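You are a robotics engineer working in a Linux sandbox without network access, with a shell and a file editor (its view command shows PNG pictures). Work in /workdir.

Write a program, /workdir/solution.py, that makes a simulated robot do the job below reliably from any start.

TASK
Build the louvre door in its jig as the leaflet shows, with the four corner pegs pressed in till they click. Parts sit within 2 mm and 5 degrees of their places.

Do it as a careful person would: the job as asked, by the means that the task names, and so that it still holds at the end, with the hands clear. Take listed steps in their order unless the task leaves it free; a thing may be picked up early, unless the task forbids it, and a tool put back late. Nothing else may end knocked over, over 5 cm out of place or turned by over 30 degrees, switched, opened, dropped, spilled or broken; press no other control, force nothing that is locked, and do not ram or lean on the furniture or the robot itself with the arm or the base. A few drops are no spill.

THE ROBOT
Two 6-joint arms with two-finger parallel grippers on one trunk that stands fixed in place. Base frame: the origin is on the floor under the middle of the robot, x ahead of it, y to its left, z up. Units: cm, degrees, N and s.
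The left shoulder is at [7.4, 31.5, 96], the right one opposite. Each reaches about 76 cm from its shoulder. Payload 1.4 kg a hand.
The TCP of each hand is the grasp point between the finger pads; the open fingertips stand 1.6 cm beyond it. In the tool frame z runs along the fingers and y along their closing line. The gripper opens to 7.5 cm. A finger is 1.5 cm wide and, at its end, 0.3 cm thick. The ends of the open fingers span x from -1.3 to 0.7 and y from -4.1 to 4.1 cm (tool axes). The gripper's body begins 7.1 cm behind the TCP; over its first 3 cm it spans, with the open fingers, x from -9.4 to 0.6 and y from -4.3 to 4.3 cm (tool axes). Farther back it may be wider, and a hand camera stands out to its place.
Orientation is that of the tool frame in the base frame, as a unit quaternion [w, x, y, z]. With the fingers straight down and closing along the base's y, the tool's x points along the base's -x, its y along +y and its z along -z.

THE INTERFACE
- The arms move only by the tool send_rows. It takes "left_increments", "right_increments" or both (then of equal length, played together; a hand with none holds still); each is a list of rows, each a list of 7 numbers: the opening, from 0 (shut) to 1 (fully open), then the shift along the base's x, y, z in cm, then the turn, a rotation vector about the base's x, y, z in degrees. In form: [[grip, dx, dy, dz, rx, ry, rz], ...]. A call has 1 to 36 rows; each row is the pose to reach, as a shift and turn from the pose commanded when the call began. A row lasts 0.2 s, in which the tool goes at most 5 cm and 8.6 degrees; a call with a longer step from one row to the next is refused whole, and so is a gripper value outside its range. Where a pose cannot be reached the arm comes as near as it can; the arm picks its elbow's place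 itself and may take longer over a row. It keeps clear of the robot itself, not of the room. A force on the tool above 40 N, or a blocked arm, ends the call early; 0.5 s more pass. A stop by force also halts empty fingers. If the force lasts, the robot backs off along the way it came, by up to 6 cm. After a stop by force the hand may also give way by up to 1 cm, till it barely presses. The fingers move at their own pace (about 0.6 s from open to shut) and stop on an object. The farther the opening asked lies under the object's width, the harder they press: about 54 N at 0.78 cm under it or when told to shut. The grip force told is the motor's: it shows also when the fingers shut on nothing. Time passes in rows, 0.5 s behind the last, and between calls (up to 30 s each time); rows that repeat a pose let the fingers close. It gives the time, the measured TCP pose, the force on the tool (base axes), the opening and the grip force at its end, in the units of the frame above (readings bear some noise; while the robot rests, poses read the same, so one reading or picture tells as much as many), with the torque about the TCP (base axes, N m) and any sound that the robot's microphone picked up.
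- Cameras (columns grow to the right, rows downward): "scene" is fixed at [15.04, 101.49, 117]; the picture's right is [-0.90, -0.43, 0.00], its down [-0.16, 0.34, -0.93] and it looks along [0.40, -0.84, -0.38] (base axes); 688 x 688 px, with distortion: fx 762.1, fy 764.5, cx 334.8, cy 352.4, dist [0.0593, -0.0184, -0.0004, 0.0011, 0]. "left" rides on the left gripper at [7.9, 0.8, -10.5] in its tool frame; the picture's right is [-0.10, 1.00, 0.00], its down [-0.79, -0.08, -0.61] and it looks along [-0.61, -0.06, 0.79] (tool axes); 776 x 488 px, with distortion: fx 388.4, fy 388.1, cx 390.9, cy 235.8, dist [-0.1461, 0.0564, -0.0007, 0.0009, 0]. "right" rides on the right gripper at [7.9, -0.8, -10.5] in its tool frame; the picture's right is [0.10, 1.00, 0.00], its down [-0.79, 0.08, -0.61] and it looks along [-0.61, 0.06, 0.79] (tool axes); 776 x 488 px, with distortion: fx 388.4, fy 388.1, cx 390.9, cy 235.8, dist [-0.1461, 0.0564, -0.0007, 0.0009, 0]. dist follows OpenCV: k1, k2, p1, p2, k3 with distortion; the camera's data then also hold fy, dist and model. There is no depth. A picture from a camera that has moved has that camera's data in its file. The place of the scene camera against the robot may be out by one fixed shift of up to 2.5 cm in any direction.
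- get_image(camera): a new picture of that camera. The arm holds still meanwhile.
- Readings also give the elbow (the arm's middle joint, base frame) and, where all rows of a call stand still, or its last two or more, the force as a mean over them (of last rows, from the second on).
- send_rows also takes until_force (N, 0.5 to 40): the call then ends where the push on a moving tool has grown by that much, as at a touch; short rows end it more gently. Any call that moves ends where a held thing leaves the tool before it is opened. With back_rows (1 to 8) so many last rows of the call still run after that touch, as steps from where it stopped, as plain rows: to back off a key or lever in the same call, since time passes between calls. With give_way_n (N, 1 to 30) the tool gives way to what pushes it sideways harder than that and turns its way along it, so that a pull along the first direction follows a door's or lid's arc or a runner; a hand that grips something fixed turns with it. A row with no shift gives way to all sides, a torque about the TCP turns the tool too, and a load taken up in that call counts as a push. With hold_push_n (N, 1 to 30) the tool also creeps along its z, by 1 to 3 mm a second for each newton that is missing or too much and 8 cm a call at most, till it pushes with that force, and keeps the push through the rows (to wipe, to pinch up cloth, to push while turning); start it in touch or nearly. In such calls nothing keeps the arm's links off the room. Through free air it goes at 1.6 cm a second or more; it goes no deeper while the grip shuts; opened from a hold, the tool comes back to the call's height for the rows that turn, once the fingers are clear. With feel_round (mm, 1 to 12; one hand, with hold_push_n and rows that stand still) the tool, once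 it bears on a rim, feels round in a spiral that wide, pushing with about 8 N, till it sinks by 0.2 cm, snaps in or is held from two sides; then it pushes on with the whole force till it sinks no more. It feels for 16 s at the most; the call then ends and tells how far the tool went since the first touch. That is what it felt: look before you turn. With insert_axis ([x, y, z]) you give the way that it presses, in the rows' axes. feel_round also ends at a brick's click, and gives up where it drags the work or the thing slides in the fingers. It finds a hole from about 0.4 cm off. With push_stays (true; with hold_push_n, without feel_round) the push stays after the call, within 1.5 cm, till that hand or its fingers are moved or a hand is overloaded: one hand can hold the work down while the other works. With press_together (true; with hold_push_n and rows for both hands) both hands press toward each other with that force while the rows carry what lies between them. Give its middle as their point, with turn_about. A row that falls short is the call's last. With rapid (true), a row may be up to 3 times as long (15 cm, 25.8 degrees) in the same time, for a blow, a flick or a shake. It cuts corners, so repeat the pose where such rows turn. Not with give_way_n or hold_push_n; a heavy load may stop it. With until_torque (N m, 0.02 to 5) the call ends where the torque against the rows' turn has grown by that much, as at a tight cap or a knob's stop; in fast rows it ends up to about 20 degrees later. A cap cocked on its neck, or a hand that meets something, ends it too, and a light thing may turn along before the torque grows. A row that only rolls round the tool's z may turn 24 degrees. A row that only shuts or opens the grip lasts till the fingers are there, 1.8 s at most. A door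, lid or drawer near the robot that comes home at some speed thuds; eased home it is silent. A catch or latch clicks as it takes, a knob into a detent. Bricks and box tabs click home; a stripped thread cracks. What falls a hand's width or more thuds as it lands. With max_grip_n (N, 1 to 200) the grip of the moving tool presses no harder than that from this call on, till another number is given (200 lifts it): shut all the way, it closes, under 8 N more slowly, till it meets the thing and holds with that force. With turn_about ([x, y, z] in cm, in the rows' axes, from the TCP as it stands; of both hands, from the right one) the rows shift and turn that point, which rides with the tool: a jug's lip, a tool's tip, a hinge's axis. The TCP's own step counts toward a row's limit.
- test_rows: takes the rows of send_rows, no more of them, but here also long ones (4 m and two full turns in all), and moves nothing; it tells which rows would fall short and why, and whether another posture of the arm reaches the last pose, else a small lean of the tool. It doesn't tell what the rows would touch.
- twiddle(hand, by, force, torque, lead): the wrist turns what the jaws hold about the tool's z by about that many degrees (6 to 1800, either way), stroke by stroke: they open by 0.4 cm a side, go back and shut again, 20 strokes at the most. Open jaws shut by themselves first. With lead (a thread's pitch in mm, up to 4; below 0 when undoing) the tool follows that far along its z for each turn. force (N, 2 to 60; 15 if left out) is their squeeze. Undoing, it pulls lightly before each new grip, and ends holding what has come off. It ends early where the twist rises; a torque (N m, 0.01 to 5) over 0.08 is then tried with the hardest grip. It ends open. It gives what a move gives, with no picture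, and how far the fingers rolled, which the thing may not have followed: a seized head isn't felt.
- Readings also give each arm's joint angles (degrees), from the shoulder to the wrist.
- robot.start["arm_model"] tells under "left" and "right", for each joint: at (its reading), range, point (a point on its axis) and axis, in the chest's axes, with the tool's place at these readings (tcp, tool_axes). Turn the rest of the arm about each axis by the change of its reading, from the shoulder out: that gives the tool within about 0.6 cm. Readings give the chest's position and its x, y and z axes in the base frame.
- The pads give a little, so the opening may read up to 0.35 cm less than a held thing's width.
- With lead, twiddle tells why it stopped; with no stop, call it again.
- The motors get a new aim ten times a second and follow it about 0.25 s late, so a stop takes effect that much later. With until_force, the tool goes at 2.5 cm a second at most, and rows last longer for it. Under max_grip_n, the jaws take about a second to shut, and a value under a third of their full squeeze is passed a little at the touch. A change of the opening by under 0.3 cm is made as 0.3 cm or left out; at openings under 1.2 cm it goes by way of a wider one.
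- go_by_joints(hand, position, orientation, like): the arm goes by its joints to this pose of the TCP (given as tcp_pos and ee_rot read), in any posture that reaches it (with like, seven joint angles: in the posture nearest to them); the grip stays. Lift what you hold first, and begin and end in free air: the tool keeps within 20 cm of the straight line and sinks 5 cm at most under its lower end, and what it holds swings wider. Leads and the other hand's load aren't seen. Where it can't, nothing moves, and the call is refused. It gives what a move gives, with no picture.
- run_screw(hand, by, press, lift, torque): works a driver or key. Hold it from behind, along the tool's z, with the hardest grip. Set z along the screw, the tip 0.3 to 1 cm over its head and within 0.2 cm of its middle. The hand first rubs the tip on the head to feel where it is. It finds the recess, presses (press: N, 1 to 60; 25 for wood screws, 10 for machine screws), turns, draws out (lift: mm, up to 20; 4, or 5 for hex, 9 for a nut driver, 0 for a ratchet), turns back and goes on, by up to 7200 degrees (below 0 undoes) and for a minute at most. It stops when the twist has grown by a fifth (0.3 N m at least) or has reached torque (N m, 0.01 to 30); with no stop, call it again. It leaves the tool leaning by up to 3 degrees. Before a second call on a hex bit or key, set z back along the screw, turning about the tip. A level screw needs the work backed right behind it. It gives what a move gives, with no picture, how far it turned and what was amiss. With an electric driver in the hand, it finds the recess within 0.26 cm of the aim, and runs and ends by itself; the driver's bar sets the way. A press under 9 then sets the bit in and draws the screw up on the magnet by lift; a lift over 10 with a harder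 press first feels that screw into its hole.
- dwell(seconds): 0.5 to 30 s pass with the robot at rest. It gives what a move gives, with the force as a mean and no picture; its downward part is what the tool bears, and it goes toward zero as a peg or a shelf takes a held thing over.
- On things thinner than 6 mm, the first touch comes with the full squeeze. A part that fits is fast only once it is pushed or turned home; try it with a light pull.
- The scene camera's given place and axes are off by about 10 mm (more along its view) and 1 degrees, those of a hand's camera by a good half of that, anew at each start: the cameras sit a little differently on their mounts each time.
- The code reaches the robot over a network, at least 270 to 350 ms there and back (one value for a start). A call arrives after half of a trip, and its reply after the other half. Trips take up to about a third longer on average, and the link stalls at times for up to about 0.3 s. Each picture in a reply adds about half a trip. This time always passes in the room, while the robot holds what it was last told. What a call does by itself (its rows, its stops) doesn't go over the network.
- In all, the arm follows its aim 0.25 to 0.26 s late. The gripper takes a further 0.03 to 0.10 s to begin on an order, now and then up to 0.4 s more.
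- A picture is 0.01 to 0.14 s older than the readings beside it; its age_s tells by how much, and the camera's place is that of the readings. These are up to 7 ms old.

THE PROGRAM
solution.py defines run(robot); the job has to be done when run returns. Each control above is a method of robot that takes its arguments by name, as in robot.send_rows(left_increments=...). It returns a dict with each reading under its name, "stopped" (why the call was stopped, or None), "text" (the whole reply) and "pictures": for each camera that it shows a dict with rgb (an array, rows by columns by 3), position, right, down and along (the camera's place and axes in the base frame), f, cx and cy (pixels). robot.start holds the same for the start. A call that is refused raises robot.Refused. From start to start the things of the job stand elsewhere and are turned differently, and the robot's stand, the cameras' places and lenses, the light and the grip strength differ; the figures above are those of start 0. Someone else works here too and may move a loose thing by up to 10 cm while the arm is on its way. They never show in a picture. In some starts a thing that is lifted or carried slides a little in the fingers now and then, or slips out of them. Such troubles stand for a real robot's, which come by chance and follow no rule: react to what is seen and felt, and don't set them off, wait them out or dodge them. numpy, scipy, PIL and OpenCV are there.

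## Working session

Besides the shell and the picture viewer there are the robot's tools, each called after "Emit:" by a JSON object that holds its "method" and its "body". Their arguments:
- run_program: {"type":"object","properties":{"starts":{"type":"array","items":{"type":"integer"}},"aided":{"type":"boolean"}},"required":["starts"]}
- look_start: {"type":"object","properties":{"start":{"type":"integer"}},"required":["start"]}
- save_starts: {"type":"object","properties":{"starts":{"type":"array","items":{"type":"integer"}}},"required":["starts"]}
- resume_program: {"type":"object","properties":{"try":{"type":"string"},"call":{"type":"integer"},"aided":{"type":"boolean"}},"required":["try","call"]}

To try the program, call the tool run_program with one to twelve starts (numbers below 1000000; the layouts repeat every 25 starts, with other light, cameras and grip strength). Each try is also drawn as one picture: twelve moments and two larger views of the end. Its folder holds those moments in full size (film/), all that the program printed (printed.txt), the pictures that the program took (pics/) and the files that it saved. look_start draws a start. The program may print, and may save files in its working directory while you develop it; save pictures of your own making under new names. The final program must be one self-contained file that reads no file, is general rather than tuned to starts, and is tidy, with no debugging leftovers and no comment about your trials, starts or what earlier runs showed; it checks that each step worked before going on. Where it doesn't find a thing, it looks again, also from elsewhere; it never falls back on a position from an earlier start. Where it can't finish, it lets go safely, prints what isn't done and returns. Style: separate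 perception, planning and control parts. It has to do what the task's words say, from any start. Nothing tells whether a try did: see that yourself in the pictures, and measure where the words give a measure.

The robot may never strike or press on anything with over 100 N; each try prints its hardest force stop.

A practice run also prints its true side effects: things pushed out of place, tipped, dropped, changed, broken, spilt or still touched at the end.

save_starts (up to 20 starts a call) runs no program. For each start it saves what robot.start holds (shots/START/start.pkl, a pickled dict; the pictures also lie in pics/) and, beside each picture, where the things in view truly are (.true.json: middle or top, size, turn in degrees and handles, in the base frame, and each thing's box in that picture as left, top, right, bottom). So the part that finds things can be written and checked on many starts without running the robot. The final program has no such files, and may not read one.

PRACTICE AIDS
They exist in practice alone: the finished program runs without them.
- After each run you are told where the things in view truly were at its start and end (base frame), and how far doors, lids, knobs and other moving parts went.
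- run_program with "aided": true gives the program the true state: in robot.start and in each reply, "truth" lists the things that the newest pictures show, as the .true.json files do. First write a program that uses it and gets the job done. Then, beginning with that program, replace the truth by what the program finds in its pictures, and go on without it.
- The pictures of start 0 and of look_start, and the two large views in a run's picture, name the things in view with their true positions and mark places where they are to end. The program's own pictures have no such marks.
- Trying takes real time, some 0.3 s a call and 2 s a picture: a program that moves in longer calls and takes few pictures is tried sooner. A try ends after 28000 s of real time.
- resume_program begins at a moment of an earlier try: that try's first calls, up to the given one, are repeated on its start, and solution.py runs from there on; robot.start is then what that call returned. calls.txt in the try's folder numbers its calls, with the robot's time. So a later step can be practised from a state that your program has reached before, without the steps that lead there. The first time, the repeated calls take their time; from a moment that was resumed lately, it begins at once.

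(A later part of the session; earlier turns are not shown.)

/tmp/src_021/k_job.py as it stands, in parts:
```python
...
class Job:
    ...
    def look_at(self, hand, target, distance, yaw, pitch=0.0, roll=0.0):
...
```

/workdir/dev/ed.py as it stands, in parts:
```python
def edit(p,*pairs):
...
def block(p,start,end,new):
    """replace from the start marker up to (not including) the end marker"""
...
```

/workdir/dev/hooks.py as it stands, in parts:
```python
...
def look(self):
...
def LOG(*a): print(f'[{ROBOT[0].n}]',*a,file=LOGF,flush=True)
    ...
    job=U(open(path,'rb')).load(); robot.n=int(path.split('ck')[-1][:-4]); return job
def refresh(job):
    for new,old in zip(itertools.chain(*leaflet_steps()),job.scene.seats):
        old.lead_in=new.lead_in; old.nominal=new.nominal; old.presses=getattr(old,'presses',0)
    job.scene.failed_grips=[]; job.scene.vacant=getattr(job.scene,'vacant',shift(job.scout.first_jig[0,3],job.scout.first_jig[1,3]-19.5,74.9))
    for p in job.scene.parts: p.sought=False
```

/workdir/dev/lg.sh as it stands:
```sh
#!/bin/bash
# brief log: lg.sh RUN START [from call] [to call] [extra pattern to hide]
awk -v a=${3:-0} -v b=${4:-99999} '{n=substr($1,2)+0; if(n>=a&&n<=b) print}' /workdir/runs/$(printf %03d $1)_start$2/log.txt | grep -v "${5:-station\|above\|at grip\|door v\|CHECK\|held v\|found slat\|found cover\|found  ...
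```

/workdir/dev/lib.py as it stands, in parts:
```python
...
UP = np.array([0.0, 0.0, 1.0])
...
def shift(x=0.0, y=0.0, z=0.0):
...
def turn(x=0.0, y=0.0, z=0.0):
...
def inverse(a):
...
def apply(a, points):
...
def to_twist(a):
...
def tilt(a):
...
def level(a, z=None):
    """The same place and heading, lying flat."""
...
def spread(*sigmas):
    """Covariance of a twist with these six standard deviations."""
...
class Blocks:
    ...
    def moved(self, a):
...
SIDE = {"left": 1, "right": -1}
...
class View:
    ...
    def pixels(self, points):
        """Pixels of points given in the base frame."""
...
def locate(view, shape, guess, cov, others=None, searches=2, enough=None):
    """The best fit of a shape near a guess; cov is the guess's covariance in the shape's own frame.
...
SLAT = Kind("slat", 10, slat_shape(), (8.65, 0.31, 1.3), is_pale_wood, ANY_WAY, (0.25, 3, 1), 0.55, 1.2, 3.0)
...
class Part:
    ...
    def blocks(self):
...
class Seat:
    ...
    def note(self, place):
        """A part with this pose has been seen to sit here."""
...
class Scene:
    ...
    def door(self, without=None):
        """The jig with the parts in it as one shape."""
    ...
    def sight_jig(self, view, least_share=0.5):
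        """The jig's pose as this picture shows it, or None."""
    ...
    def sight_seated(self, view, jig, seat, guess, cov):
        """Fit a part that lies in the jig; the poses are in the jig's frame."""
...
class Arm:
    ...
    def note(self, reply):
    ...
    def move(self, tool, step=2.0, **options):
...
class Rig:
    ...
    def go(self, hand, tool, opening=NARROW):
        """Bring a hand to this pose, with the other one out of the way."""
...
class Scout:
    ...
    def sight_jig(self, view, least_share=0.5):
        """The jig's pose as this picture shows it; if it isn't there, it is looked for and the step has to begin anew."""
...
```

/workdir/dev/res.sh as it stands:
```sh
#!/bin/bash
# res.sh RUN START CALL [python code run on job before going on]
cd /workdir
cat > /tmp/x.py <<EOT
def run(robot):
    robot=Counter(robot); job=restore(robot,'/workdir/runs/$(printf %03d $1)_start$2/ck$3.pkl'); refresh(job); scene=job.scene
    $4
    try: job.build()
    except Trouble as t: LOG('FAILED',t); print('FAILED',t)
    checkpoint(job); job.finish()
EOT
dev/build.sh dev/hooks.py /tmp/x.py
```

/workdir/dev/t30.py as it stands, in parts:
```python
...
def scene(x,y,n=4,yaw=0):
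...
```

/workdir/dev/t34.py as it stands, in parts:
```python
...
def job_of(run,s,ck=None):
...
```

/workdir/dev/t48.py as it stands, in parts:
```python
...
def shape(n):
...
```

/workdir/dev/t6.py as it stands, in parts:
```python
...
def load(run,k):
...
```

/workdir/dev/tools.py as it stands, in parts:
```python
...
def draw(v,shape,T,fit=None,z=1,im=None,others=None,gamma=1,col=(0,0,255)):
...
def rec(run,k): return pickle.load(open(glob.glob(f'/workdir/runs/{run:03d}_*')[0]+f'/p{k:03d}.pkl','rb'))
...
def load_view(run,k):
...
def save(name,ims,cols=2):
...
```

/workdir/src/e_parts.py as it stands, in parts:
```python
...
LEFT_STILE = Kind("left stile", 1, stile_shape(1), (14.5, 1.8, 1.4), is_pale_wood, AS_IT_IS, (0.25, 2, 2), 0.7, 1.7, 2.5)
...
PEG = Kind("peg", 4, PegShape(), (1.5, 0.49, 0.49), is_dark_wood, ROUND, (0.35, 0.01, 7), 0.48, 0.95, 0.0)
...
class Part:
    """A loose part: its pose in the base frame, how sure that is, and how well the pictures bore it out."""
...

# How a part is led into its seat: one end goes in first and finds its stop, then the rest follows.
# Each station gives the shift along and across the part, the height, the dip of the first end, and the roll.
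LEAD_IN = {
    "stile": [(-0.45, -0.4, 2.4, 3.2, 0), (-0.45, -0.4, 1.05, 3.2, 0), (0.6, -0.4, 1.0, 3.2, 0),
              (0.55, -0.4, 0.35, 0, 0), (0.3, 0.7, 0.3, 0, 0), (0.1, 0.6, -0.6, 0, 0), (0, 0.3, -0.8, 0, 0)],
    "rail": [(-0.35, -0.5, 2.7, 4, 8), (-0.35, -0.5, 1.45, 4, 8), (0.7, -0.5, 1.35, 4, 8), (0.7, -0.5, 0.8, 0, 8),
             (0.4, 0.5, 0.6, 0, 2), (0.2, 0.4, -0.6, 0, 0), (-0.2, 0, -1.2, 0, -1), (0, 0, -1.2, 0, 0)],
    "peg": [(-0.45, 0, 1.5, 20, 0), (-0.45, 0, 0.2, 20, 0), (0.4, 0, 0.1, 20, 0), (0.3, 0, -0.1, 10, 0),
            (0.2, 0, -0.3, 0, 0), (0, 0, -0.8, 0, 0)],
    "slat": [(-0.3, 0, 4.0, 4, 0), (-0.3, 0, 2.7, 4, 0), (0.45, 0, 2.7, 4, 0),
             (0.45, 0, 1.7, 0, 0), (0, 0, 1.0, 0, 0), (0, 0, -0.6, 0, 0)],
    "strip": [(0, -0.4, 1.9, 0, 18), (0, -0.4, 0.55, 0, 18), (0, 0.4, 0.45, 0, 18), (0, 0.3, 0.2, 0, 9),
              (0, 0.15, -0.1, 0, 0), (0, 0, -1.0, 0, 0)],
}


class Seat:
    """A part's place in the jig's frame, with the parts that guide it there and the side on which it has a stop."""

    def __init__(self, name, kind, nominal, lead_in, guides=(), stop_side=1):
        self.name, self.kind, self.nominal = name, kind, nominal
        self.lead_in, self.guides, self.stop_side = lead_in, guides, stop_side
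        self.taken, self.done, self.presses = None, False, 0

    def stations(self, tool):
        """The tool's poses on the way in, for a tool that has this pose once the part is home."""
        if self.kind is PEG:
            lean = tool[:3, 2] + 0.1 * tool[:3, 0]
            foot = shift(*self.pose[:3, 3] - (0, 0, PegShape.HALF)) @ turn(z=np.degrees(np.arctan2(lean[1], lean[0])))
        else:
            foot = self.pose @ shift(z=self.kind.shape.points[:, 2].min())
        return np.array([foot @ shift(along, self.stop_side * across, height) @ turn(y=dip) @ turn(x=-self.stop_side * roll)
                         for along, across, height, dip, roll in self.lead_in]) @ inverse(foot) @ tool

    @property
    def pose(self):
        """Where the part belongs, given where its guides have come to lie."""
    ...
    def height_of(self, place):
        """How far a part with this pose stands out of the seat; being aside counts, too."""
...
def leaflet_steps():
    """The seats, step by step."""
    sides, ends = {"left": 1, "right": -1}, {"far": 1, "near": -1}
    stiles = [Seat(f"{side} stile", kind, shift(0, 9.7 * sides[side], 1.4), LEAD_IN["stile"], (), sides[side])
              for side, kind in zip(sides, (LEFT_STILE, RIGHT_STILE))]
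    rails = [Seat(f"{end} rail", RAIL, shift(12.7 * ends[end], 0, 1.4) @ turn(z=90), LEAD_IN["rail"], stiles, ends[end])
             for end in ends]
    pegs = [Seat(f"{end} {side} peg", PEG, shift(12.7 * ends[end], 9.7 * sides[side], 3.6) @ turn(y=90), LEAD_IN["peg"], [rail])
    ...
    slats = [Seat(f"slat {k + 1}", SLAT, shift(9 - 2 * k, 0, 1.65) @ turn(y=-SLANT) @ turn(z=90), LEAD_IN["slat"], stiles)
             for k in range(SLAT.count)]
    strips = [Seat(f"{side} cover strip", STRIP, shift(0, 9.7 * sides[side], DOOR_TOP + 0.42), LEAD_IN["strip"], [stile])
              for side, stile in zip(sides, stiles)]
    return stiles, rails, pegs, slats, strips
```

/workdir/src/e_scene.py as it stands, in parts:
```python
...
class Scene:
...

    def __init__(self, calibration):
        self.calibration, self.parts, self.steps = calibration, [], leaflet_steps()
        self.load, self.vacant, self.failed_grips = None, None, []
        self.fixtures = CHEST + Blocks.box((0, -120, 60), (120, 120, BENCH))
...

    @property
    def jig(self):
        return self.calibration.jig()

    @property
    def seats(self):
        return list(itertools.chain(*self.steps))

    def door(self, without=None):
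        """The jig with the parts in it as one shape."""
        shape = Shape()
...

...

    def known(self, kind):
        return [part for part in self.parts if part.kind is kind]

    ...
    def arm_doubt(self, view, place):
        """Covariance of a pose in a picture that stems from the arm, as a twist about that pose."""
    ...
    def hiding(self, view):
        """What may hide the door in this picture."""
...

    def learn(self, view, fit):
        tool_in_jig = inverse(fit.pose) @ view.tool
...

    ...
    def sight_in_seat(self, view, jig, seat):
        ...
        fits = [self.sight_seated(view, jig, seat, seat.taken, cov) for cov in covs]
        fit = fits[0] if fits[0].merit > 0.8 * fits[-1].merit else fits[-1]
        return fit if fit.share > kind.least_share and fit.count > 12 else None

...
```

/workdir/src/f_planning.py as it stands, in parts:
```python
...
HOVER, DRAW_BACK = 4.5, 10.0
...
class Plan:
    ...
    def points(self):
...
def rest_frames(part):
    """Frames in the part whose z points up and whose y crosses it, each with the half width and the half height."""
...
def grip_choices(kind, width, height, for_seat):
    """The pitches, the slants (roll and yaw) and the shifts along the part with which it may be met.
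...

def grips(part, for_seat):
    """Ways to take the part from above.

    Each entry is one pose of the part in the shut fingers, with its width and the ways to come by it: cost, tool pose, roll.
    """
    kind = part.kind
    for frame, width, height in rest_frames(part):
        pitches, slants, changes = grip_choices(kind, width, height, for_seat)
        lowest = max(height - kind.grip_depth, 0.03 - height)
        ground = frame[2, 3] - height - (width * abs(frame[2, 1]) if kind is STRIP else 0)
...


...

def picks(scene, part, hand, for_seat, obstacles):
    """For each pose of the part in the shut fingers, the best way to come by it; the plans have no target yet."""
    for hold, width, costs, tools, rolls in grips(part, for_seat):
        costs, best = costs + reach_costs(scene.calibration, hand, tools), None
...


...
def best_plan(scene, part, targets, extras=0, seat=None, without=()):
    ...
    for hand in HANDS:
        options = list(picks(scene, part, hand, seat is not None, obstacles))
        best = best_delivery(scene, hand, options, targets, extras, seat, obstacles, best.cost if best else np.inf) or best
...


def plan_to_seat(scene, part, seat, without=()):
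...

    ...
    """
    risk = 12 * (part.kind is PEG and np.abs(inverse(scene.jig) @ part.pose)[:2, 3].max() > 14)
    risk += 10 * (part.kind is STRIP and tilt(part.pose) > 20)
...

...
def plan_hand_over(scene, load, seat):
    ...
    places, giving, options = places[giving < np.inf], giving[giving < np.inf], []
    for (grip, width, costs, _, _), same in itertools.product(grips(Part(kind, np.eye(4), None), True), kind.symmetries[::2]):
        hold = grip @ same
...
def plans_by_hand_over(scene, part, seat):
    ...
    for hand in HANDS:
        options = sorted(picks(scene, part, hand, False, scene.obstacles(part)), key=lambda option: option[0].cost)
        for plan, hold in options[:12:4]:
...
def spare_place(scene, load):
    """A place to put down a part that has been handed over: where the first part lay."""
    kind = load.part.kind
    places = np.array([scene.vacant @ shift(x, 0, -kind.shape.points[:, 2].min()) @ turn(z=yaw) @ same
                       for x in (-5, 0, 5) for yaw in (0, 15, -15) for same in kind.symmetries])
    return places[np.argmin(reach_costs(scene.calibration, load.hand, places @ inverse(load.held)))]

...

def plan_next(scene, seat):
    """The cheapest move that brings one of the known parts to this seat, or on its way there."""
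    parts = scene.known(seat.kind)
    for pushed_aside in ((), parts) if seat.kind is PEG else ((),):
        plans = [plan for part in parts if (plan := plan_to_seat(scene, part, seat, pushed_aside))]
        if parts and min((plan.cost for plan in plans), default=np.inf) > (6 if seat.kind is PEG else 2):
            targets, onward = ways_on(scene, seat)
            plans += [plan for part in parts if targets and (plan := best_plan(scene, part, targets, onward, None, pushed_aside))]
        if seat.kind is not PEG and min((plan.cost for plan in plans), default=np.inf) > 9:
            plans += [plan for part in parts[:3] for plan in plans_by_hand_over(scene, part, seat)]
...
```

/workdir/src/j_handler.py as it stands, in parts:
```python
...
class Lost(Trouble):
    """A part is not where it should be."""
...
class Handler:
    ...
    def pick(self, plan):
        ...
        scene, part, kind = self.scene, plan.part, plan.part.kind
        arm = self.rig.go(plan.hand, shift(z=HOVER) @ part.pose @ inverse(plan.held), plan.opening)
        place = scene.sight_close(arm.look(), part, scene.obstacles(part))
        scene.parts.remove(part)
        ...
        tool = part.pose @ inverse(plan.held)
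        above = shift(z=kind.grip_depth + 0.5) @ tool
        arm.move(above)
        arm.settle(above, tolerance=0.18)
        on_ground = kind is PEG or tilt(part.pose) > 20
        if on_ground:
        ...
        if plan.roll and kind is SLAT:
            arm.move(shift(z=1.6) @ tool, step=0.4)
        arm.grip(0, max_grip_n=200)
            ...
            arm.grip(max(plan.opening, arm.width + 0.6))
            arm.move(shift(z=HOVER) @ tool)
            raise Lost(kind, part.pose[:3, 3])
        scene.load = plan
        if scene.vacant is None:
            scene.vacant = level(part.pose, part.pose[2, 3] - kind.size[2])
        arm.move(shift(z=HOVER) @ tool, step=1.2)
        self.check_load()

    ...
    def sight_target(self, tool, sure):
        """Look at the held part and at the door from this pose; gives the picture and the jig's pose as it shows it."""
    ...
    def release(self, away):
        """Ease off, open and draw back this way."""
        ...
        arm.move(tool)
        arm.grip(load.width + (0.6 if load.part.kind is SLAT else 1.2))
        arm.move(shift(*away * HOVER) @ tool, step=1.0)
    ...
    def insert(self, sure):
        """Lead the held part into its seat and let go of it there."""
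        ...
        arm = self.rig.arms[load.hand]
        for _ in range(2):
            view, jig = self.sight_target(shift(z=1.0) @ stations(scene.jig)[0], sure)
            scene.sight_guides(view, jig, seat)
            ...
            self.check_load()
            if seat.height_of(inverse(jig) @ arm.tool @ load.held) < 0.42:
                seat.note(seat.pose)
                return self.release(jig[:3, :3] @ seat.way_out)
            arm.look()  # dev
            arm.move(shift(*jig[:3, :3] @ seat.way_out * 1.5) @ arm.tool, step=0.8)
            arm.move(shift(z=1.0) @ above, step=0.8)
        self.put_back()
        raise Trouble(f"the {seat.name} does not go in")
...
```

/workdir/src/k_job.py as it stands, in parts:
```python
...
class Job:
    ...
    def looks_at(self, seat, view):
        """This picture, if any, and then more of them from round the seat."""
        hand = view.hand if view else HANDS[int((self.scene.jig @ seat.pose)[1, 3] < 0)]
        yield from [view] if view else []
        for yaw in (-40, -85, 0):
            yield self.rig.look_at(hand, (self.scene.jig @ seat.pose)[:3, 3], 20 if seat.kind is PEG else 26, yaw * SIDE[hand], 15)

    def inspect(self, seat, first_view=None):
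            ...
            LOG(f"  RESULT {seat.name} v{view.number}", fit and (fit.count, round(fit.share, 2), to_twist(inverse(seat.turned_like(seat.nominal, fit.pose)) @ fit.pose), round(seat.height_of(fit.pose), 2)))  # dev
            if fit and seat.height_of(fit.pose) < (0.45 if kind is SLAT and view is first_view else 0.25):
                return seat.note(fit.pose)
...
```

View /tmp/a.png

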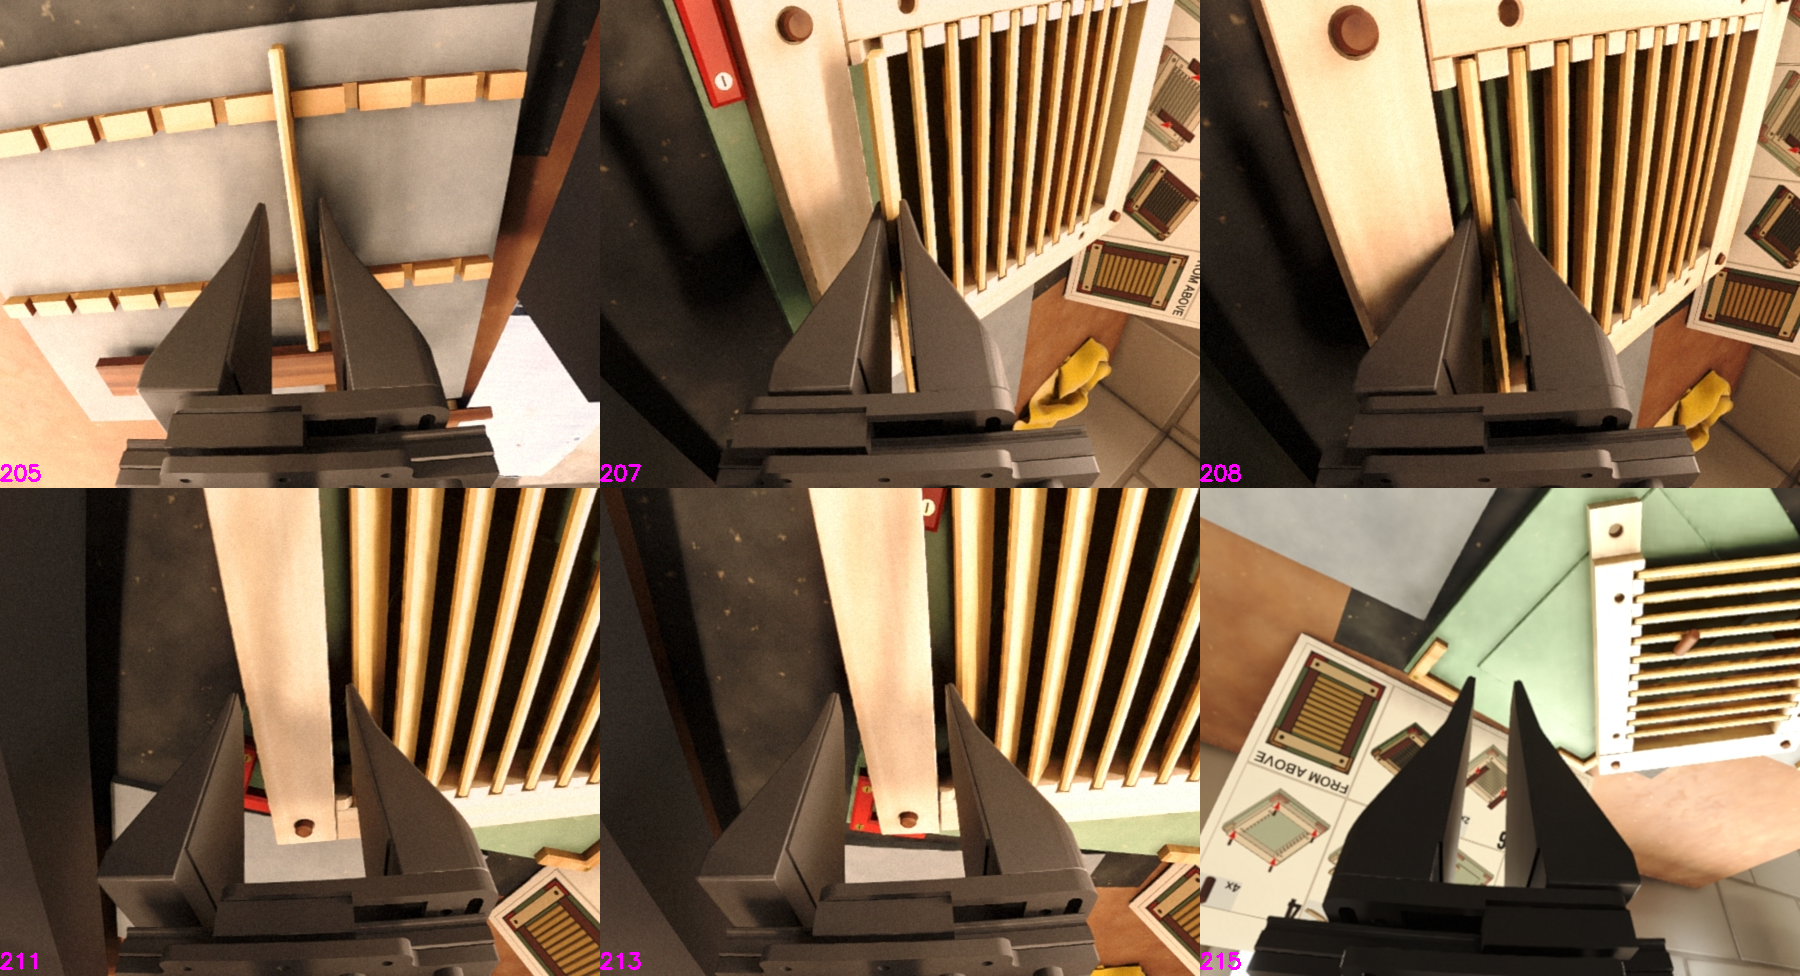

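```bash
cd /workdir/dev && ls ../runs/034_start114/ck* | xargs -n1 basename | tr '\n' ' '; cat > t54.py <<'EOF'
from t34 import *
r,s,ck,n=map(int,sys.argv[1].split(':')); j=job_of(r,s,ck); sc=j.scene; seat=sc.steps[3][n-1]; seat.note(seat.pose)
ims=[]
for k in map(int,sys.argv[2:]):
    v=load_view((r,s),k); sc.calibration.state,sc.calibration.cov=v.rec['cal']
    jig=sc.sight_jig(v)
    for cov in [spread(0.12, 0.1, 0.15, 1, 0.6, 0.5), spread(0.5, 0.4, 0.8, 5, 3, 2)]:
        f=sc.sight_seated(v,jig,seat,seat.taken,cov); print(k,f.count,round(f.share,2),round(f.merit),to_twist(inverse(seat.taken)@f.pose))
        i=draw(v,SLAT.shape,jig@f.pose,f,z=3,others=sc.door(seat).blocks.moved(jig))
        px=(v.pixels(apply(jig@seat.pose,[(0,0,0)]))[0]*3).astype(int); x0=max(0,px[0]-450); y0=max(0,px[1]-400)
        ims.append(i[y0:y0+800,x0:x0+900])
save('/tmp/a.png',ims,2)
EOF
python3 t54.py 34:114:727:9 165 166
```

```text
ck116.pkl ck145.pkl ck172.pkl ck198.pkl ck318.pkl ck375.pkl ck431.pkl ck485.pkl ck507.pkl ck528.pkl ck53.pkl ck548.pkl ck584.pkl ck605.pkl ck627.pkl ck707.pkl ck727.pkl ck981.pkl 165 51 0.76 41 [ 0.03  0.05 -0.02  0.27  0.04  0.12]
165 60 0.72 46 [ 0.11  0.01  0.66  1.62 -0.97 -0.08]
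166 73 0.72 56 [-0.    0.04 -0.04  0.04 -0.15  0.14]
166 90 0.76 73 [ 0.12 -0.05  0.2   4.72 -1.45 -0.21]
```

View /tmp/a.png

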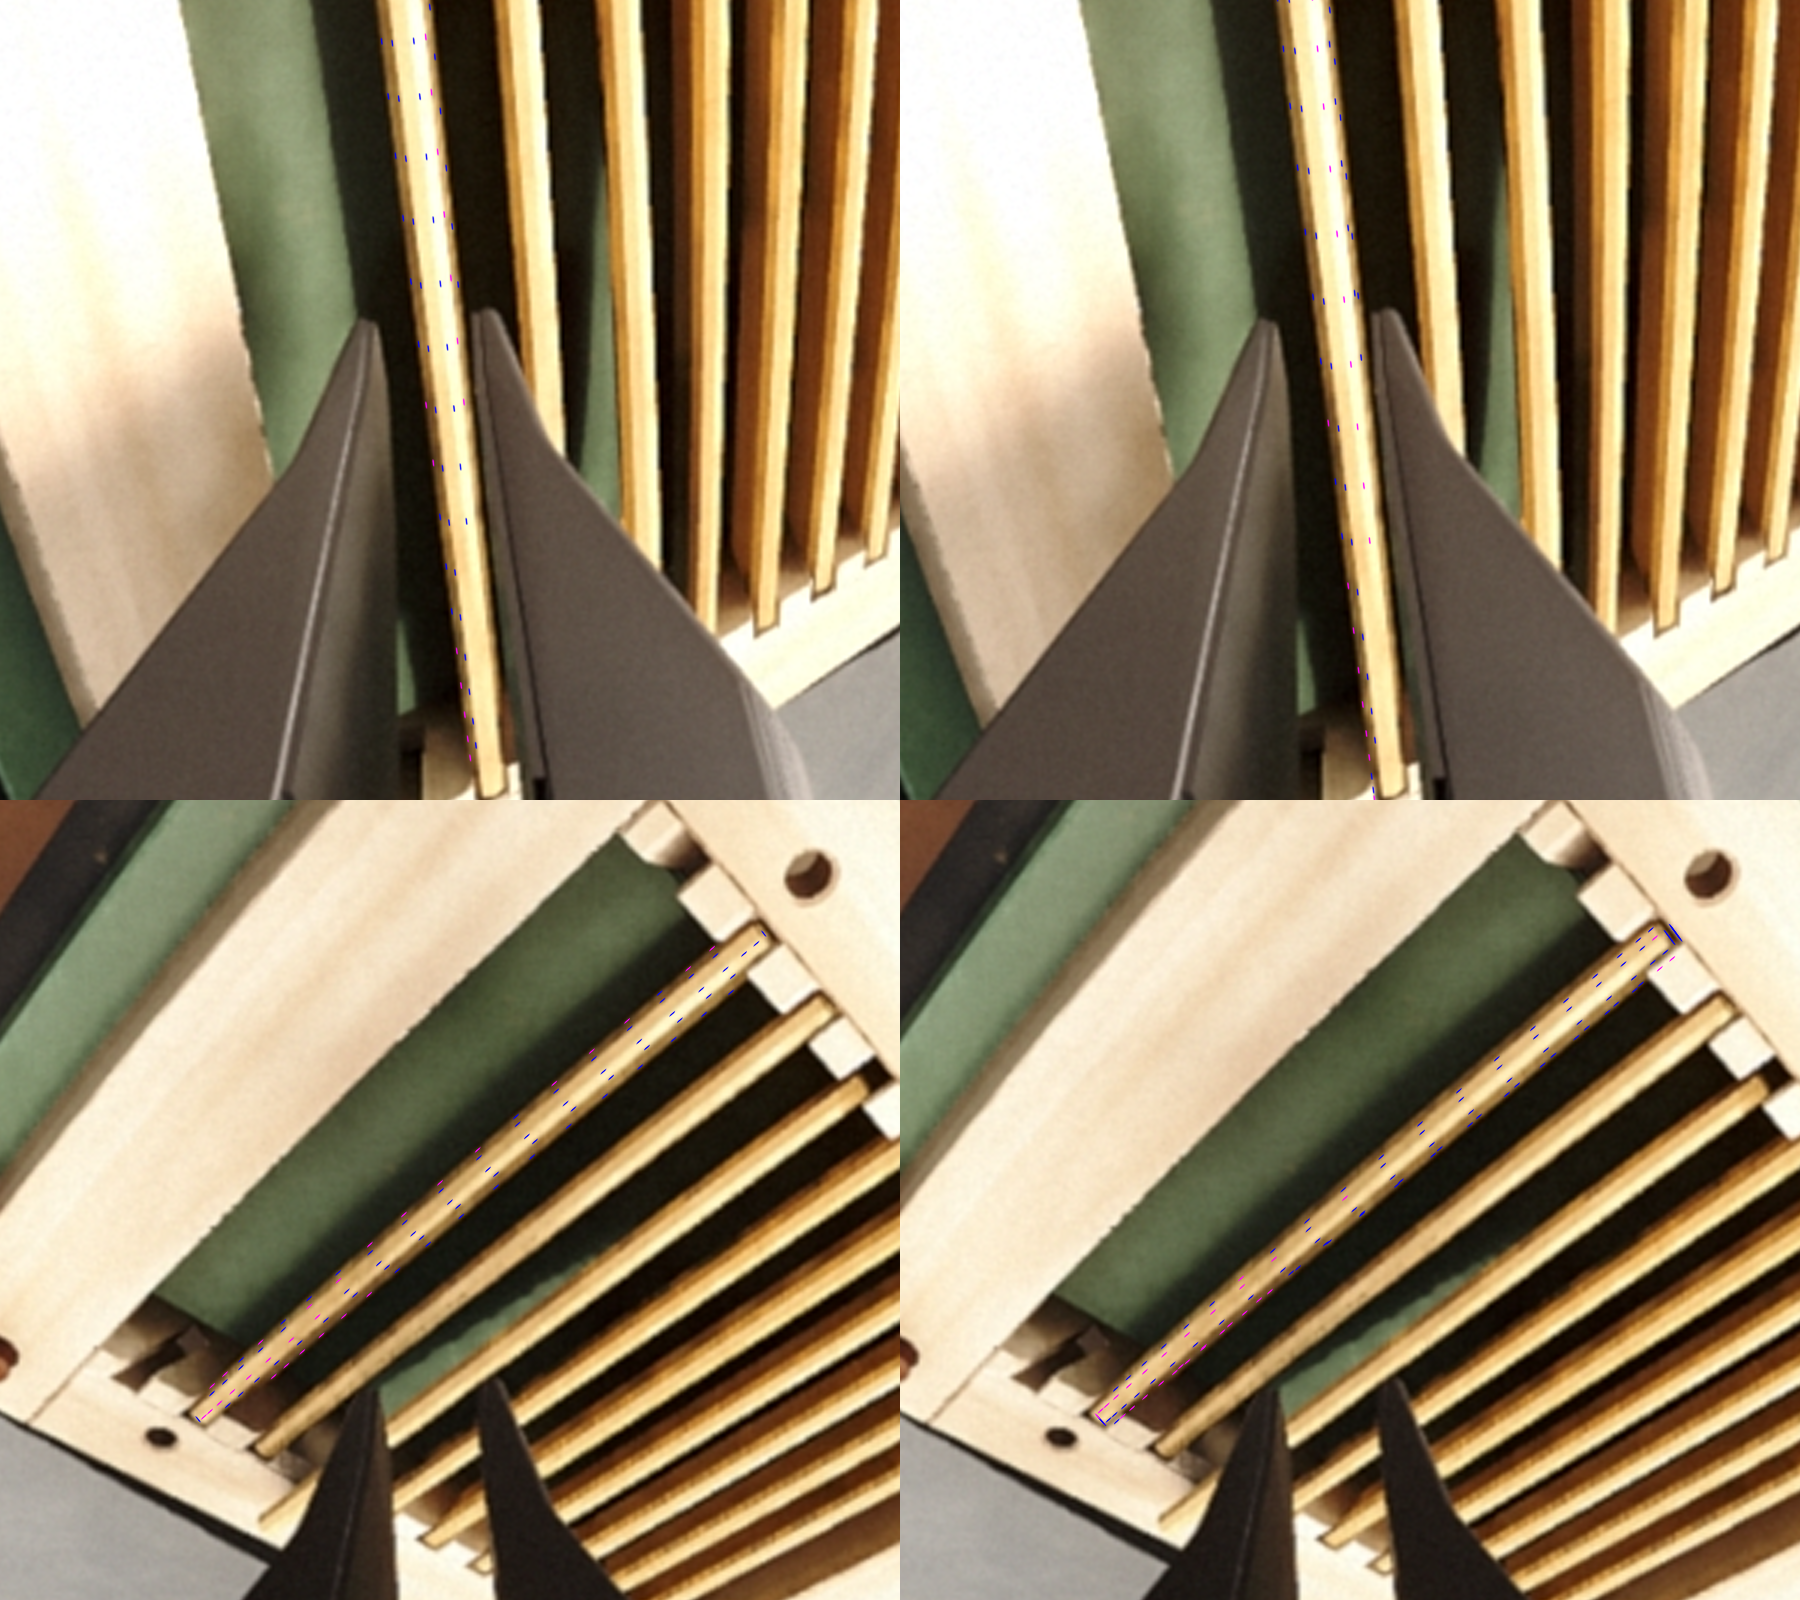

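```bash
cd /workdir && cat dev/ed.py && python3 - <<'EOF'
import sys; sys.path.insert(0,'dev')
from ed import *
block('src/e_parts.py','# How a part is led into its seat','class Seat:','''# How a part is led into its seat: one end goes in first and finds its stop, then the rest follows.
# Each station gives the shift along and across the part, the height, the dip of the first end, the roll and the yaw.
LEAD_IN = {
    "stile": [(-0.45, -0.4, 2.4, 3.2, 0, 0), (-0.45, -0.4, 1.05, 3.2, 0, 0), (0.6, -0.4, 1.0, 3.2, 0, 0),
              (0.55, -0.4, 0.35, 0, 0, 0), (0.3, 0.7, 0.3, 0, 0, 0), (0.1, 0.6, -0.6, 0, 0, 0), (0, 0.3, -0.8, 0, 0, 0)],
    "rail": [(-0.35, -0.5, 2.7, 4, 8, 0), (-0.35, -0.5, 1.45, 4, 8, 0), (0.7, -0.5, 1.35, 4, 8, 0), (0.7, -0.5, 0.8, 0, 8, 0),
             (0.4, 0.5, 0.6, 0, 2, 0), (0.2, 0.4, -0.6, 0, 0, 0), (-0.2, 0, -1.2, 0, -1, 0), (0, 0, -1.2, 0, 0, 0)],
    "peg": [(-0.45, 0, 1.5, 20, 0, 0), (-0.45, 0, 0.2, 20, 0, 0), (0.4, 0, 0.1, 20, 0, 0), (0.3, 0, -0.1, 10, 0, 0),
            (0.2, 0, -0.3, 0, 0, 0), (0, 0, -0.8, 0, 0, 0)],
    "slat": [(-0.3, 0.27, 4.5, 7, 0, -0.6), (-0.3, 0.27, 3.0, 7, 0, -0.6), (0.7, 0.2, 2.4, 7, 0, -0.6),
             (1.0, 0.2, 1.6, 1, 0, -0.6), (0.7, 0.15, 0.8, -0.5, 0, -0.4), (0.1, 0.05, -0.5, 0, 0, 0)],
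    "strip": [(0, -0.4, 1.9, 0, 18, 0), (0, -0.4, 0.55, 0, 18, 0), (0, 0.4, 0.45, 0, 18, 0), (0, 0.3, 0.2, 0, 9, 0),
              (0, 0.15, -0.1, 0, 0, 0), (0, 0, -1.0, 0, 0, 0)],
}


''')
edit('src/e_parts.py',
('''        self.taken, self.done, self.presses = None, False, 0
''','''        self.grip_depth = kind.grip_depth
        self.taken, self.done, self.presses = None, False, 0
'''),
('''        return np.array([foot @ shift(along, self.stop_side * across, height) @ turn(y=dip) @ turn(x=-self.stop_side * roll)
                         for along, across, height, dip, roll in self.lead_in]) @ inverse(foot) @ tool
''','''        return np.array([foot @ shift(along, self.stop_side * across, height) @ turn(-self.stop_side * roll, dip, yaw)
                         for along, across, height, dip, roll, yaw in self.lead_in]) @ inverse(foot) @ tool
'''),
('''             for k in range(SLAT.count)]
''','''             for k in (9, *range(9))]
    slats[0].grip_depth = 0.8  # a finger that went deeper would be wedged between this slat and the rail
'''),
('''    @property
    def share(self):
        return self.hits / max(self.seen, 1)
''','''    @property
    def way_out(self):
        """A slat that stands in slots is drawn out along them."""
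        edgewise = self.pose[:3, 2] * np.sign(self.pose[2, 2])
        return edgewise if self.kind is SLAT and edgewise[2] > 0.6 else UP

    @property
    def share(self):
        return self.hits / max(self.seen, 1)
'''))
edit('src/f_planning.py',
('def grips(part, for_seat):','def grips(part, seat):'),
('''    """Ways to take the part from above.
''','''    """Ways to take the part from above, for this seat or for none.
'''),
('''    kind = part.kind
    for frame, width, height in rest_frames(part):
        pitches, slants, changes = grip_choices(kind, width, height, for_seat)
        lowest = max(height - kind.grip_depth, 0.03 - height)''','''    kind, for_seat = part.kind, seat is not None
    for frame, width, height in rest_frames(part):
        pitches, slants, changes = grip_choices(kind, width, height, for_seat)
        lowest = max(height - (seat or kind).grip_depth, 0.03 - height)'''),
('def picks(scene, part, hand, for_seat, obstacles):','def picks(scene, part, hand, seat, obstacles):'),
('in grips(part, for_seat):','in grips(part, seat):'),
('picks(scene, part, hand, seat is not None, obstacles)','picks(scene, part, hand, seat, obstacles)'),
('grips(Part(kind, np.eye(4), None), True)','grips(Part(kind, np.eye(4), None), seat)'),
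('picks(scene, part, hand, False, scene','picks(scene, part, hand, None, scene'),
('''    """A place to put down a part that has been handed over: where the first part lay."""
    kind = load.part.kind
    places = np.array([scene.vacant @ shift(x, 0, -kind.shape.points[:, 2].min()) @ turn(z=yaw) @ same
                       for x in (-5, 0, 5) for yaw in (0, 15, -15) for same in kind.symmetries])
''','''    """A place to put down a part that can't go back to where it was taken: where the first slat or the first stile lay."""
    kind = load.part.kind
    if kind is SLAT:
        places = [scene.vacated[SLAT]]
    else:
        first, place = next(iter(scene.vacated.items()))
        places = [level(place, place[2, 3] - first.size[2] - kind.shape.points[:, 2].min()) @ shift(x) @ turn(z=yaw)
                  for x in (-5, 0, 5) for yaw in (0, 15, -15)]
    places = np.array([place @ same for place in places for same in kind.symmetries])
'''),
('''def plan_next(scene, seat):
    """The cheapest move that brings one of the known parts to this seat, or on its way there."""
    parts = scene.known(seat.kind)
''','''def plan_next(scene, seat):
    """The next move for this seat; a part that lies on the jig comes first, since it is in the way."""
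    parts = scene.known(seat.kind)
    return plan_move(scene, seat, [part for part in parts if scene.over_jig(part.pose)]) or plan_move(scene, seat, parts)


def plan_move(scene, seat, parts):
    """The cheapest move that brings one of these parts to this seat, or on its way there."""
'''),
('(part.kind is PEG and np.abs(inverse(scene.jig) @ part.pose)[:2, 3].max() > 14)','(part.kind is PEG and not scene.over_jig(part.pose))'))
edit('src/e_scene.py',
('self.load, self.vacant, self.failed_grips = None, None, []','self.load, self.vacated, self.failed_grips = None, {}, []'),
('''    def known(self, kind):''','''    def over_jig(self, place):
        return (np.abs(inverse(self.jig) @ place)[:2, 3] < (15, 12.5)).all()

    def known(self, kind):'''),
('''    def learn(self, view, fit):''','''    def sight_strained(self, view):
        """The jig's pose in a picture taken while the arm bears on it and bends, or None; that teaches nothing."""
        cov = self.arm_doubt(view, self.jig) + spread(0.25, 0.25, 0.25, 0.4, 0.4, 0.4)
        fit = locate(view, self.door(), self.jig, cov, self.hiding(view), enough=0.72)
        LOG(f"    strained v{view.number} n={fit.count} s={fit.share:.2f}", to_twist(inverse(self.jig) @ fit.pose))  # dev
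        return fit.pose if fit.share > 0.6 and fit.count > 25 else None

    def learn(self, view, fit):'''),
('''        fit = fits[0] if fits[0].merit > 0.8 * fits[-1].merit else fits[-1]
''','''        LOG("      in seat", [(fit.count, round(fit.share, 2)) for fit in fits])  # dev
        fit = fits[0] if fits[0].share > fits[-1].share - 0.12 else fits[-1]
'''))
edit('src/j_handler.py',
('''        arm = self.rig.go(plan.hand, shift(z=HOVER) @ part.pose @ inverse(plan.held), plan.opening)
''','''        away = part.way_out
        arm = self.rig.go(plan.hand, shift(*away * HOVER) @ part.pose @ inverse(plan.held), plan.opening)
'''),
('above = shift(z=kind.grip_depth + 0.5) @ tool','above = shift(*away * (kind.grip_depth + 0.5)) @ tool'),
('on_ground = kind is PEG or tilt(part.pose) > 20','on_ground = kind is PEG or abs(part.pose[:3, 2] @ away) < 0.94'),
('arm.move(shift(z=1.6) @ tool, step=0.4)','arm.move(shift(*away * 1.6) @ tool, step=0.4)'),
('''            arm.move(shift(z=HOVER) @ tool)
            raise Lost(kind, part.pose[:3, 3])
        scene.load = plan
        if scene.vacant is None:
            scene.vacant = level(part.pose, part.pose[2, 3] - kind.size[2])
        arm.move(shift(z=HOVER) @ tool, step=1.2)
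''','''            arm.move(shift(*away * HOVER) @ tool)
            raise Lost(kind, part.pose[:3, 3])
        scene.load = plan
        scene.vacated.setdefault(kind, part.pose)
        arm.move(shift(*away * HOVER) @ tool, step=1.2)
        if kind is not PEG and scene.over_jig(part.pose):
            part.pose = spare_place(scene, plan)
'''),
('(0.6 if load.part.kind is SLAT else 1.2)','(0.5 if load.part.kind is SLAT else 1.2)'),
('''        for _ in range(2):
            view, jig = self.sight_target(shift(z=1.0) @ stations''','''        for _ in range(1 if kind is SLAT else 2):  # a slat that hangs up swivels in the fingers, and has to be taken anew
            view, jig = self.sight_target(shift(z=1.0) @ stations'''),
('''            if seat.height_of(inverse(jig) @ arm.tool @ load.held) < 0.42:
                seat.note(seat.pose)
                return self.release(jig[:3, :3] @ seat.way_out)
            arm.look()  # dev
            arm.move(shift(*jig[:3, :3] @ seat.way_out * 1.5) @ arm.tool, step=0.8)
            arm.move(shift(z=1.0) @ above, step=0.8)
''','''            shown, away = scene.sight_strained(arm.look()), jig[:3, :3] @ seat.way_out
            LOG("   DEPTH", seat.name, round(seat.height_of(inverse(jig) @ arm.tool @ load.held), 2), shown is not None and round(seat.height_of(inverse(shown) @ arm.tool @ load.held), 2))  # dev
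            if kind is not SLAT: shown = None  # dev
            if seat.height_of(inverse(jig if shown is None else shown) @ arm.tool @ load.held) < 0.45:
                seat.note(seat.pose)
                return self.release(away)
            arm.move(shift(*away * ((above - arm.tool)[:3, 3] @ away + 1)) @ arm.tool, step=0.8)
'''))
edit('src/k_job.py',
('''        yield from [view] if view else []
        for yaw in (-40, -85, 0):
            yield self.rig.look_at(hand, (self.scene.jig @ seat.pose)[:3, 3], 20 if seat.kind is PEG else 26, yaw * SIDE[hand], 15)
''','''        yield from [view] if view and seat.kind is not SLAT else []
        for yaw, pitch in ((-65, -8), (-110, 0), (-40, -15)) if seat.kind is SLAT else ((-40, 15), (-85, 15), (0, 15)):
            yield self.rig.look_at(hand, (self.scene.jig @ seat.pose)[:3, 3], 20 if seat.kind is PEG else 26, yaw * SIDE[hand], pitch)
'''),
('''        """This picture, if any, and then more of them from round the seat."""''','''        """This picture, if any, and then more of them from round the seat; a slat must not be seen edge-on."""'''),
('(0.45 if kind is SLAT and view is first_view else 0.25)','0.25'))
s=open('dev/hooks.py').read()
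a=s.index('def refresh')
s=s[:a]+'''def refresh(job):
    sc=job.scene; old={s.name:s for s in sc.seats}; sc.steps=leaflet_steps()
    for new in sc.seats:
        o=old[new.name]; new.taken,new.done,new.presses=o.taken,o.done,getattr(o,'presses',0)
    sc.failed_grips=[]
    if not hasattr(sc,'vacated'): sc.vacated={LEFT_STILE:shift(job.scout.first_jig[0,3],job.scout.first_jig[1,3]-19.5,76.3)}
    for p in sc.parts: p.sought=False
'''
open('dev/hooks.py','w').write(s)
EOF
cat dev/chk.py | head -30; dev/res.sh 34 84 563 "pass"; python3 dev/chk.py 1
```

```text
def edit(p,*pairs):
    p='/workdir/'+p; s=open(p).read()
    for a,b in pairs:
        assert s.count(a)==1,(p,a,s.count(a))
        s=s.replace(a,b)
    open(p,'w').write(s)
def block(p,start,end,new):
    """replace from the start marker up to (not including) the end marker"""
    p='/workdir/'+p; s=open(p).read(); assert s.count(start)==1,(start,s.count(start)); i=s.index(start); j=s.index(end,i+1) if end else len(s)
    open(p,'w').write(s[:i]+new+s[j:])
import ast,builtins,sys,symtable,re
src=open('/workdir/solution.py').read(); t=symtable.symtable(src,'s','exec')
top={s.get_name() for s in t.get_symbols() if s.is_assigned() or s.is_imported() or s.is_namespace()}|set(dir(builtins))
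def walk(t):
    for s in t.get_symbols():
        if s.is_global() and s.is_referenced() and s.get_name() not in top: print('undefined',s.get_name(),'in',t.get_name())
    for c in t.get_children(): walk(c)
walk(t)
tree=ast.parse(src); defs={n.name for n in ast.walk(tree) if isinstance(n,(ast.FunctionDef,ast.ClassDef))}
if len(sys.argv)>1:
    for d in sorted(defs|{n for n in top if n.isupper()}):
        if len(re.findall(r'\b'+d+r'\b',src))==1 and not d.startswith('__'): print('unused',d)
unused persistent_id
unused persistent_load
unused reducer_override
```

```bash
cd /workdir && python3 - <<'EOF'
import sys; sys.path.insert(0,'dev')
from ed import *
edit('src/e_parts.py',('''        return np.array([foot @ shift(along, self.stop_side * across, height) @ turn(-self.stop_side * roll, dip, yaw)
''','''        side = self.stop_side
        return np.array([foot @ shift(along, side * across, height) @ turn(y=dip, z=yaw) @ turn(x=-side * roll)
'''))
edit('src/j_handler.py',('abs(part.pose[:3, 2] @ away) < 0.94','away is UP and tilt(part.pose) > 20'))
EOF
dev/res.sh 34 84 563 "pass"; python3 dev/chk.py
cat > dev/sl.py <<'EOF'
import re,sys,glob,numpy as np
np.set_printoptions(precision=2,suppress=True,linewidth=200,floatmode='fixed',sign=' ')
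for d in [d for a in sys.argv[1:] for d in sorted(glob.glob(f'/workdir/runs/{a}*'))]:
    cur=None;att=[]
    for l in open(d+'/log.txt'):
        if '] == ' in l: cur=l.split('== ')[1][:7]
        if cur and cur.startswith('slat'):
            if 'above ' in l or 'station' in l:
                v=np.array(re.findall(r'-?\d+\.\d*',l.split(']',1)[1]),float)
                if 'above' in l: att.append([cur,[]])
                att[-1][1].append(v)
            if 'DEPTH' in l: att[-1].append('D '+' '.join(l.split()[-2:]))
            if 'in seat' in l and att and len(att[-1])<5: att[-1].append(' '.join(re.findall(r'\d\.\d+',l)))
            if 'RESULT slat' in l and att and len(att[-1])<5: att[-1].append('R '+re.findall(r'-?\d+\.\d*|None',l)[-1])
    print(d)
    for a in att:
        s=np.array(a[1])
        if len(s)>4: print(' ',a[0],'al',s[1:,0],'ac',s[1:,1],'dip',s[2:4,4].round(1),*a[2:],sep=' ')
EOF
```

```text
(no output)
```

Emit:
{"method": "resume_program", "body": {"try": "034_start84", "call": 563, "aided": true}}

```text
start 84: the program ran to its end; ended at 1664 s after 370 calls; force stops 0; side effects: none; picture: runs/035_start84/film.png
truly, at the start (base frame, cm): louvre jig middle [42.5, 4.0, 75.8], turned -90.0 degrees; left slotted stile middle [42.5, -15.5, 76.3], turned -90.0 degrees; lapped rail middle [42.5, -28.5, 76.3], turned 0.0 degrees; cover strip middle [34.8, 53.9, 75.0], turned -88.0 degrees; right slotted stile middle [42.5, -21.9, 76.3], turned -90.0 degrees; lapped rail middle [47.7, -35.7, 76.3], turned -179.0 degrees; cover strip middle [40.3, 41.7, 76.0], turned -90.0 degrees; louvre slat middle [26.3, 29.9, 76.4], turned -90.0 degrees; louvre slat middle [29.4, 29.9, 76.4], turned -90.0 degrees; louvre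 slat middle [32.5, 29.9, 76.4], turned -90.0 degrees; louvre slat middle [35.6, 29.8, 76.4], turned -90.0 degrees; louvre slat middle [38.7, 29.8, 76.4], turned -90.0 degrees; louvre slat middle [41.8, 29.8, 76.4], turned -90.0 degrees; louvre slat middle [44.9, 29.8, 76.4], turned -90.0 degrees; louvre slat middle [48.0, 29.8, 76.4], turned -90.0 degrees; louvre slat middle [51.1, 29.7, 76.4], turned -90.0 degrees
truly, at the end (base frame, cm): louvre jig middle [40.6, 3.7, 75.8], turned -91.0 degrees; left slotted stile middle [40.8, 13.4, 78.0], turned -91.0 degrees; lapped rail middle [53.3, 3.5, 78.0], turned 89.0 degrees; cover strip middle [40.5, -6.0, 79.4], turned -91.0 degrees; right slotted stile middle [40.5, -6.0, 78.0], turned -91.0 degrees; lapped rail middle [27.9, 3.9, 78.0], turned -91.0 degrees; cover strip middle [40.7, 13.4, 79.4], turned -91.0 degrees; louvre slat middle [31.6, 3.8, 78.2], turned 89.0 degrees; louvre slat middle [49.6, 3.5, 78.2], turned 89.0 degrees; louvre slat middle [33.6, 3.8, 78.2], turned 89.0 degrees; corner peg middle [53.5, 13.2, 78.5], turned -147.0 degrees; corner peg middle [27.8, -5.8, 78.5], turned -84.0 degrees; corner peg middle [28.1, 13.6, 78.5], turned 35.0 degrees; left louvre parts board middle [39.9, 35.3, 75.0], turned -91.0 degrees; right louvre parts board middle [42.5, -27.5, 74.9], turned -90.0 degrees
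```

```bash
cd /workdir && python3 dev/sl.py 035 && dev/lg.sh 35 84 0 9999 'station\|above\|at grip\|door v\|CHECK\|held v\|found\|either\|part v\|in seat\|strained\|RESULT slat\|DEPTH slat\|== slat' | cut -c1-150
```

```text
/workdir/runs/035_start84
  slat 10 al [-0.35  0.28  0.18  0.22  0.21] ac [ 0.30 -0.18 -0.18 -0.25 -0.23] dip [ 7.90  2.80] D -0.17 -0.11 0.81 0.85 R 0.11
  slat 1  al [-0.27  0.48  0.38  0.28  0.21] ac [ 0.22 -0.10 -0.15 -0.11 -0.19] dip [ 7.70  2.20] D -0.07 -0.01 0.78 0.84 R -0.02
  slat 2  al [-0.33  0.51  0.29  0.29  0.18] ac [ 0.25 -0.14 -0.14 -0.15 -0.20] dip [ 7.20  2.10] D 0.09 0.06 0.9 0.92 R -0.01
  slat 3  al [-0.35  0.45  0.30  0.24  0.20] ac [ 0.16 -0.12 -0.14 -0.11 -0.19] dip [ 7.40  2.60] D -0.02 0.03 0.87 0.98 R 0.14
  slat 4  al [-0.07  0.02  0.72  0.56  0.59] ac [ 0.38  0.04 -0.13 -0.10 -0.16] dip [ 8.40  1.80] D 0.45 0.54
  slat 4  al [-0.33  0.39  0.31  0.18  0.15] ac [ 0.23 -0.12 -0.14 -0.10 -0.19] dip [ 8.00  2.60] D -0.08 -0.04 0.79 0.85 R 0.03
  slat 5  al [-0.36  0.39  0.27  0.30  0.15] ac [ 0.10 -0.08 -0.14 -0.15 -0.17] dip [ 7.50  2.20] D -0.07 0.01 0.9 0.93 R -0.03
  slat 6  al [-0.26  0.16  0.38  0.38  0.26] ac [ 0.23 -0.19 -0.14 -0.16 -0.20] dip [ 8.30  2.40] D -0.07 0.01 0.89 0.93 R -0.02
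  slat 7  al [-0.31  0.44  0.31  0.18  0.18] ac [-0.00 -0.13 -0.19 -0.14 -0.21] dip [ 7.50  2.70] D -0.03 0.04 0.86 0.89 R 0.02
  slat 8  al [-0.30  0.20  0.37  0.33  0.21] ac [ 0.25 -0.15 -0.14 -0.19 -0.24] dip [ 8.20  2.40] D -0.09 -0.04 0.96 0.97 R -0.01
  slat 9  al [-0.08  0.36  0.27  0.23  0.21] ac [-0.01 -0.13 -0.21 -0.23 -0.22] dip [ 7.80  2.90] D -0.08 0.07 0.92 0.98 R 0.08
[707] laid v30 (142, 0.93, ([-0.1 , 0.09, 0. , -0.5 , -0.05, -0.32]))
[707] TROUBLE the slat 4 does not go in
[866] review slat 10 v67 (91, 0.85, (0.1))
[866] review slat 1 v67 (59, 0.84, (-0.02))
[866] review slat 2 v67 (51, 0.74, (0.0))
[866] review slat 3 v67 (74, 0.74, (0.15))
[866] review slat 4 v67 (91, 0.81, (0.14))
[866] review slat 5 v67 (74, 0.67, (0.12))
[866] review slat 6 v67 (84, 0.78, (0.11))
[866] review slat 7 v67 (81, 0.72, (0.16))
[866] review slat 8 v67 (103, 0.85, (0.09))
[866] review slat 9 v67 (93, 0.8, (0.09))
[866] == left cover strip left cost 2.1 to seat [41.21 41.56 76.54] roll 0 held [-4.51 -0. 1.72] [ 1. -0. -0.09]
[886] DEPTH left cover strip 0.13 0.15
[890] RESULT left cover strip v72 (49, 0.83, ([ 0.16, 0.03, 0.05, 0.12, 0.12, -0.19]), (0.08))
[890] == right cover strip left cost 9.8 to hand [35.84 53.68 74.92] roll 0 held [-4.46 0. 0.94] [ 1. -0. 0.09]
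[896] light width 3.39 [-0.05 0.19 -0.13 -0.44 -0.49 0.17]
[898] == hand over 5.8 [38.01 -2.33 96.39] [ 0.24 -0.96 -0.17] [-0.03 0.96 -0.29] held [-4.11 0. 3.43] [-0.91 0. 0.42]
[926] DEPTH right cover strip -0.02 0.1
[930] RESULT right cover strip v81 (48, 0.87, ([-0.03, -0.03, 0.09, -0.4 , 0.18, -0.21]), (0.14))
[932] review left cover strip v82 (36, 0.62, (0.02))
[932] review right cover strip v82 (43, 0.81, (0.04))
```

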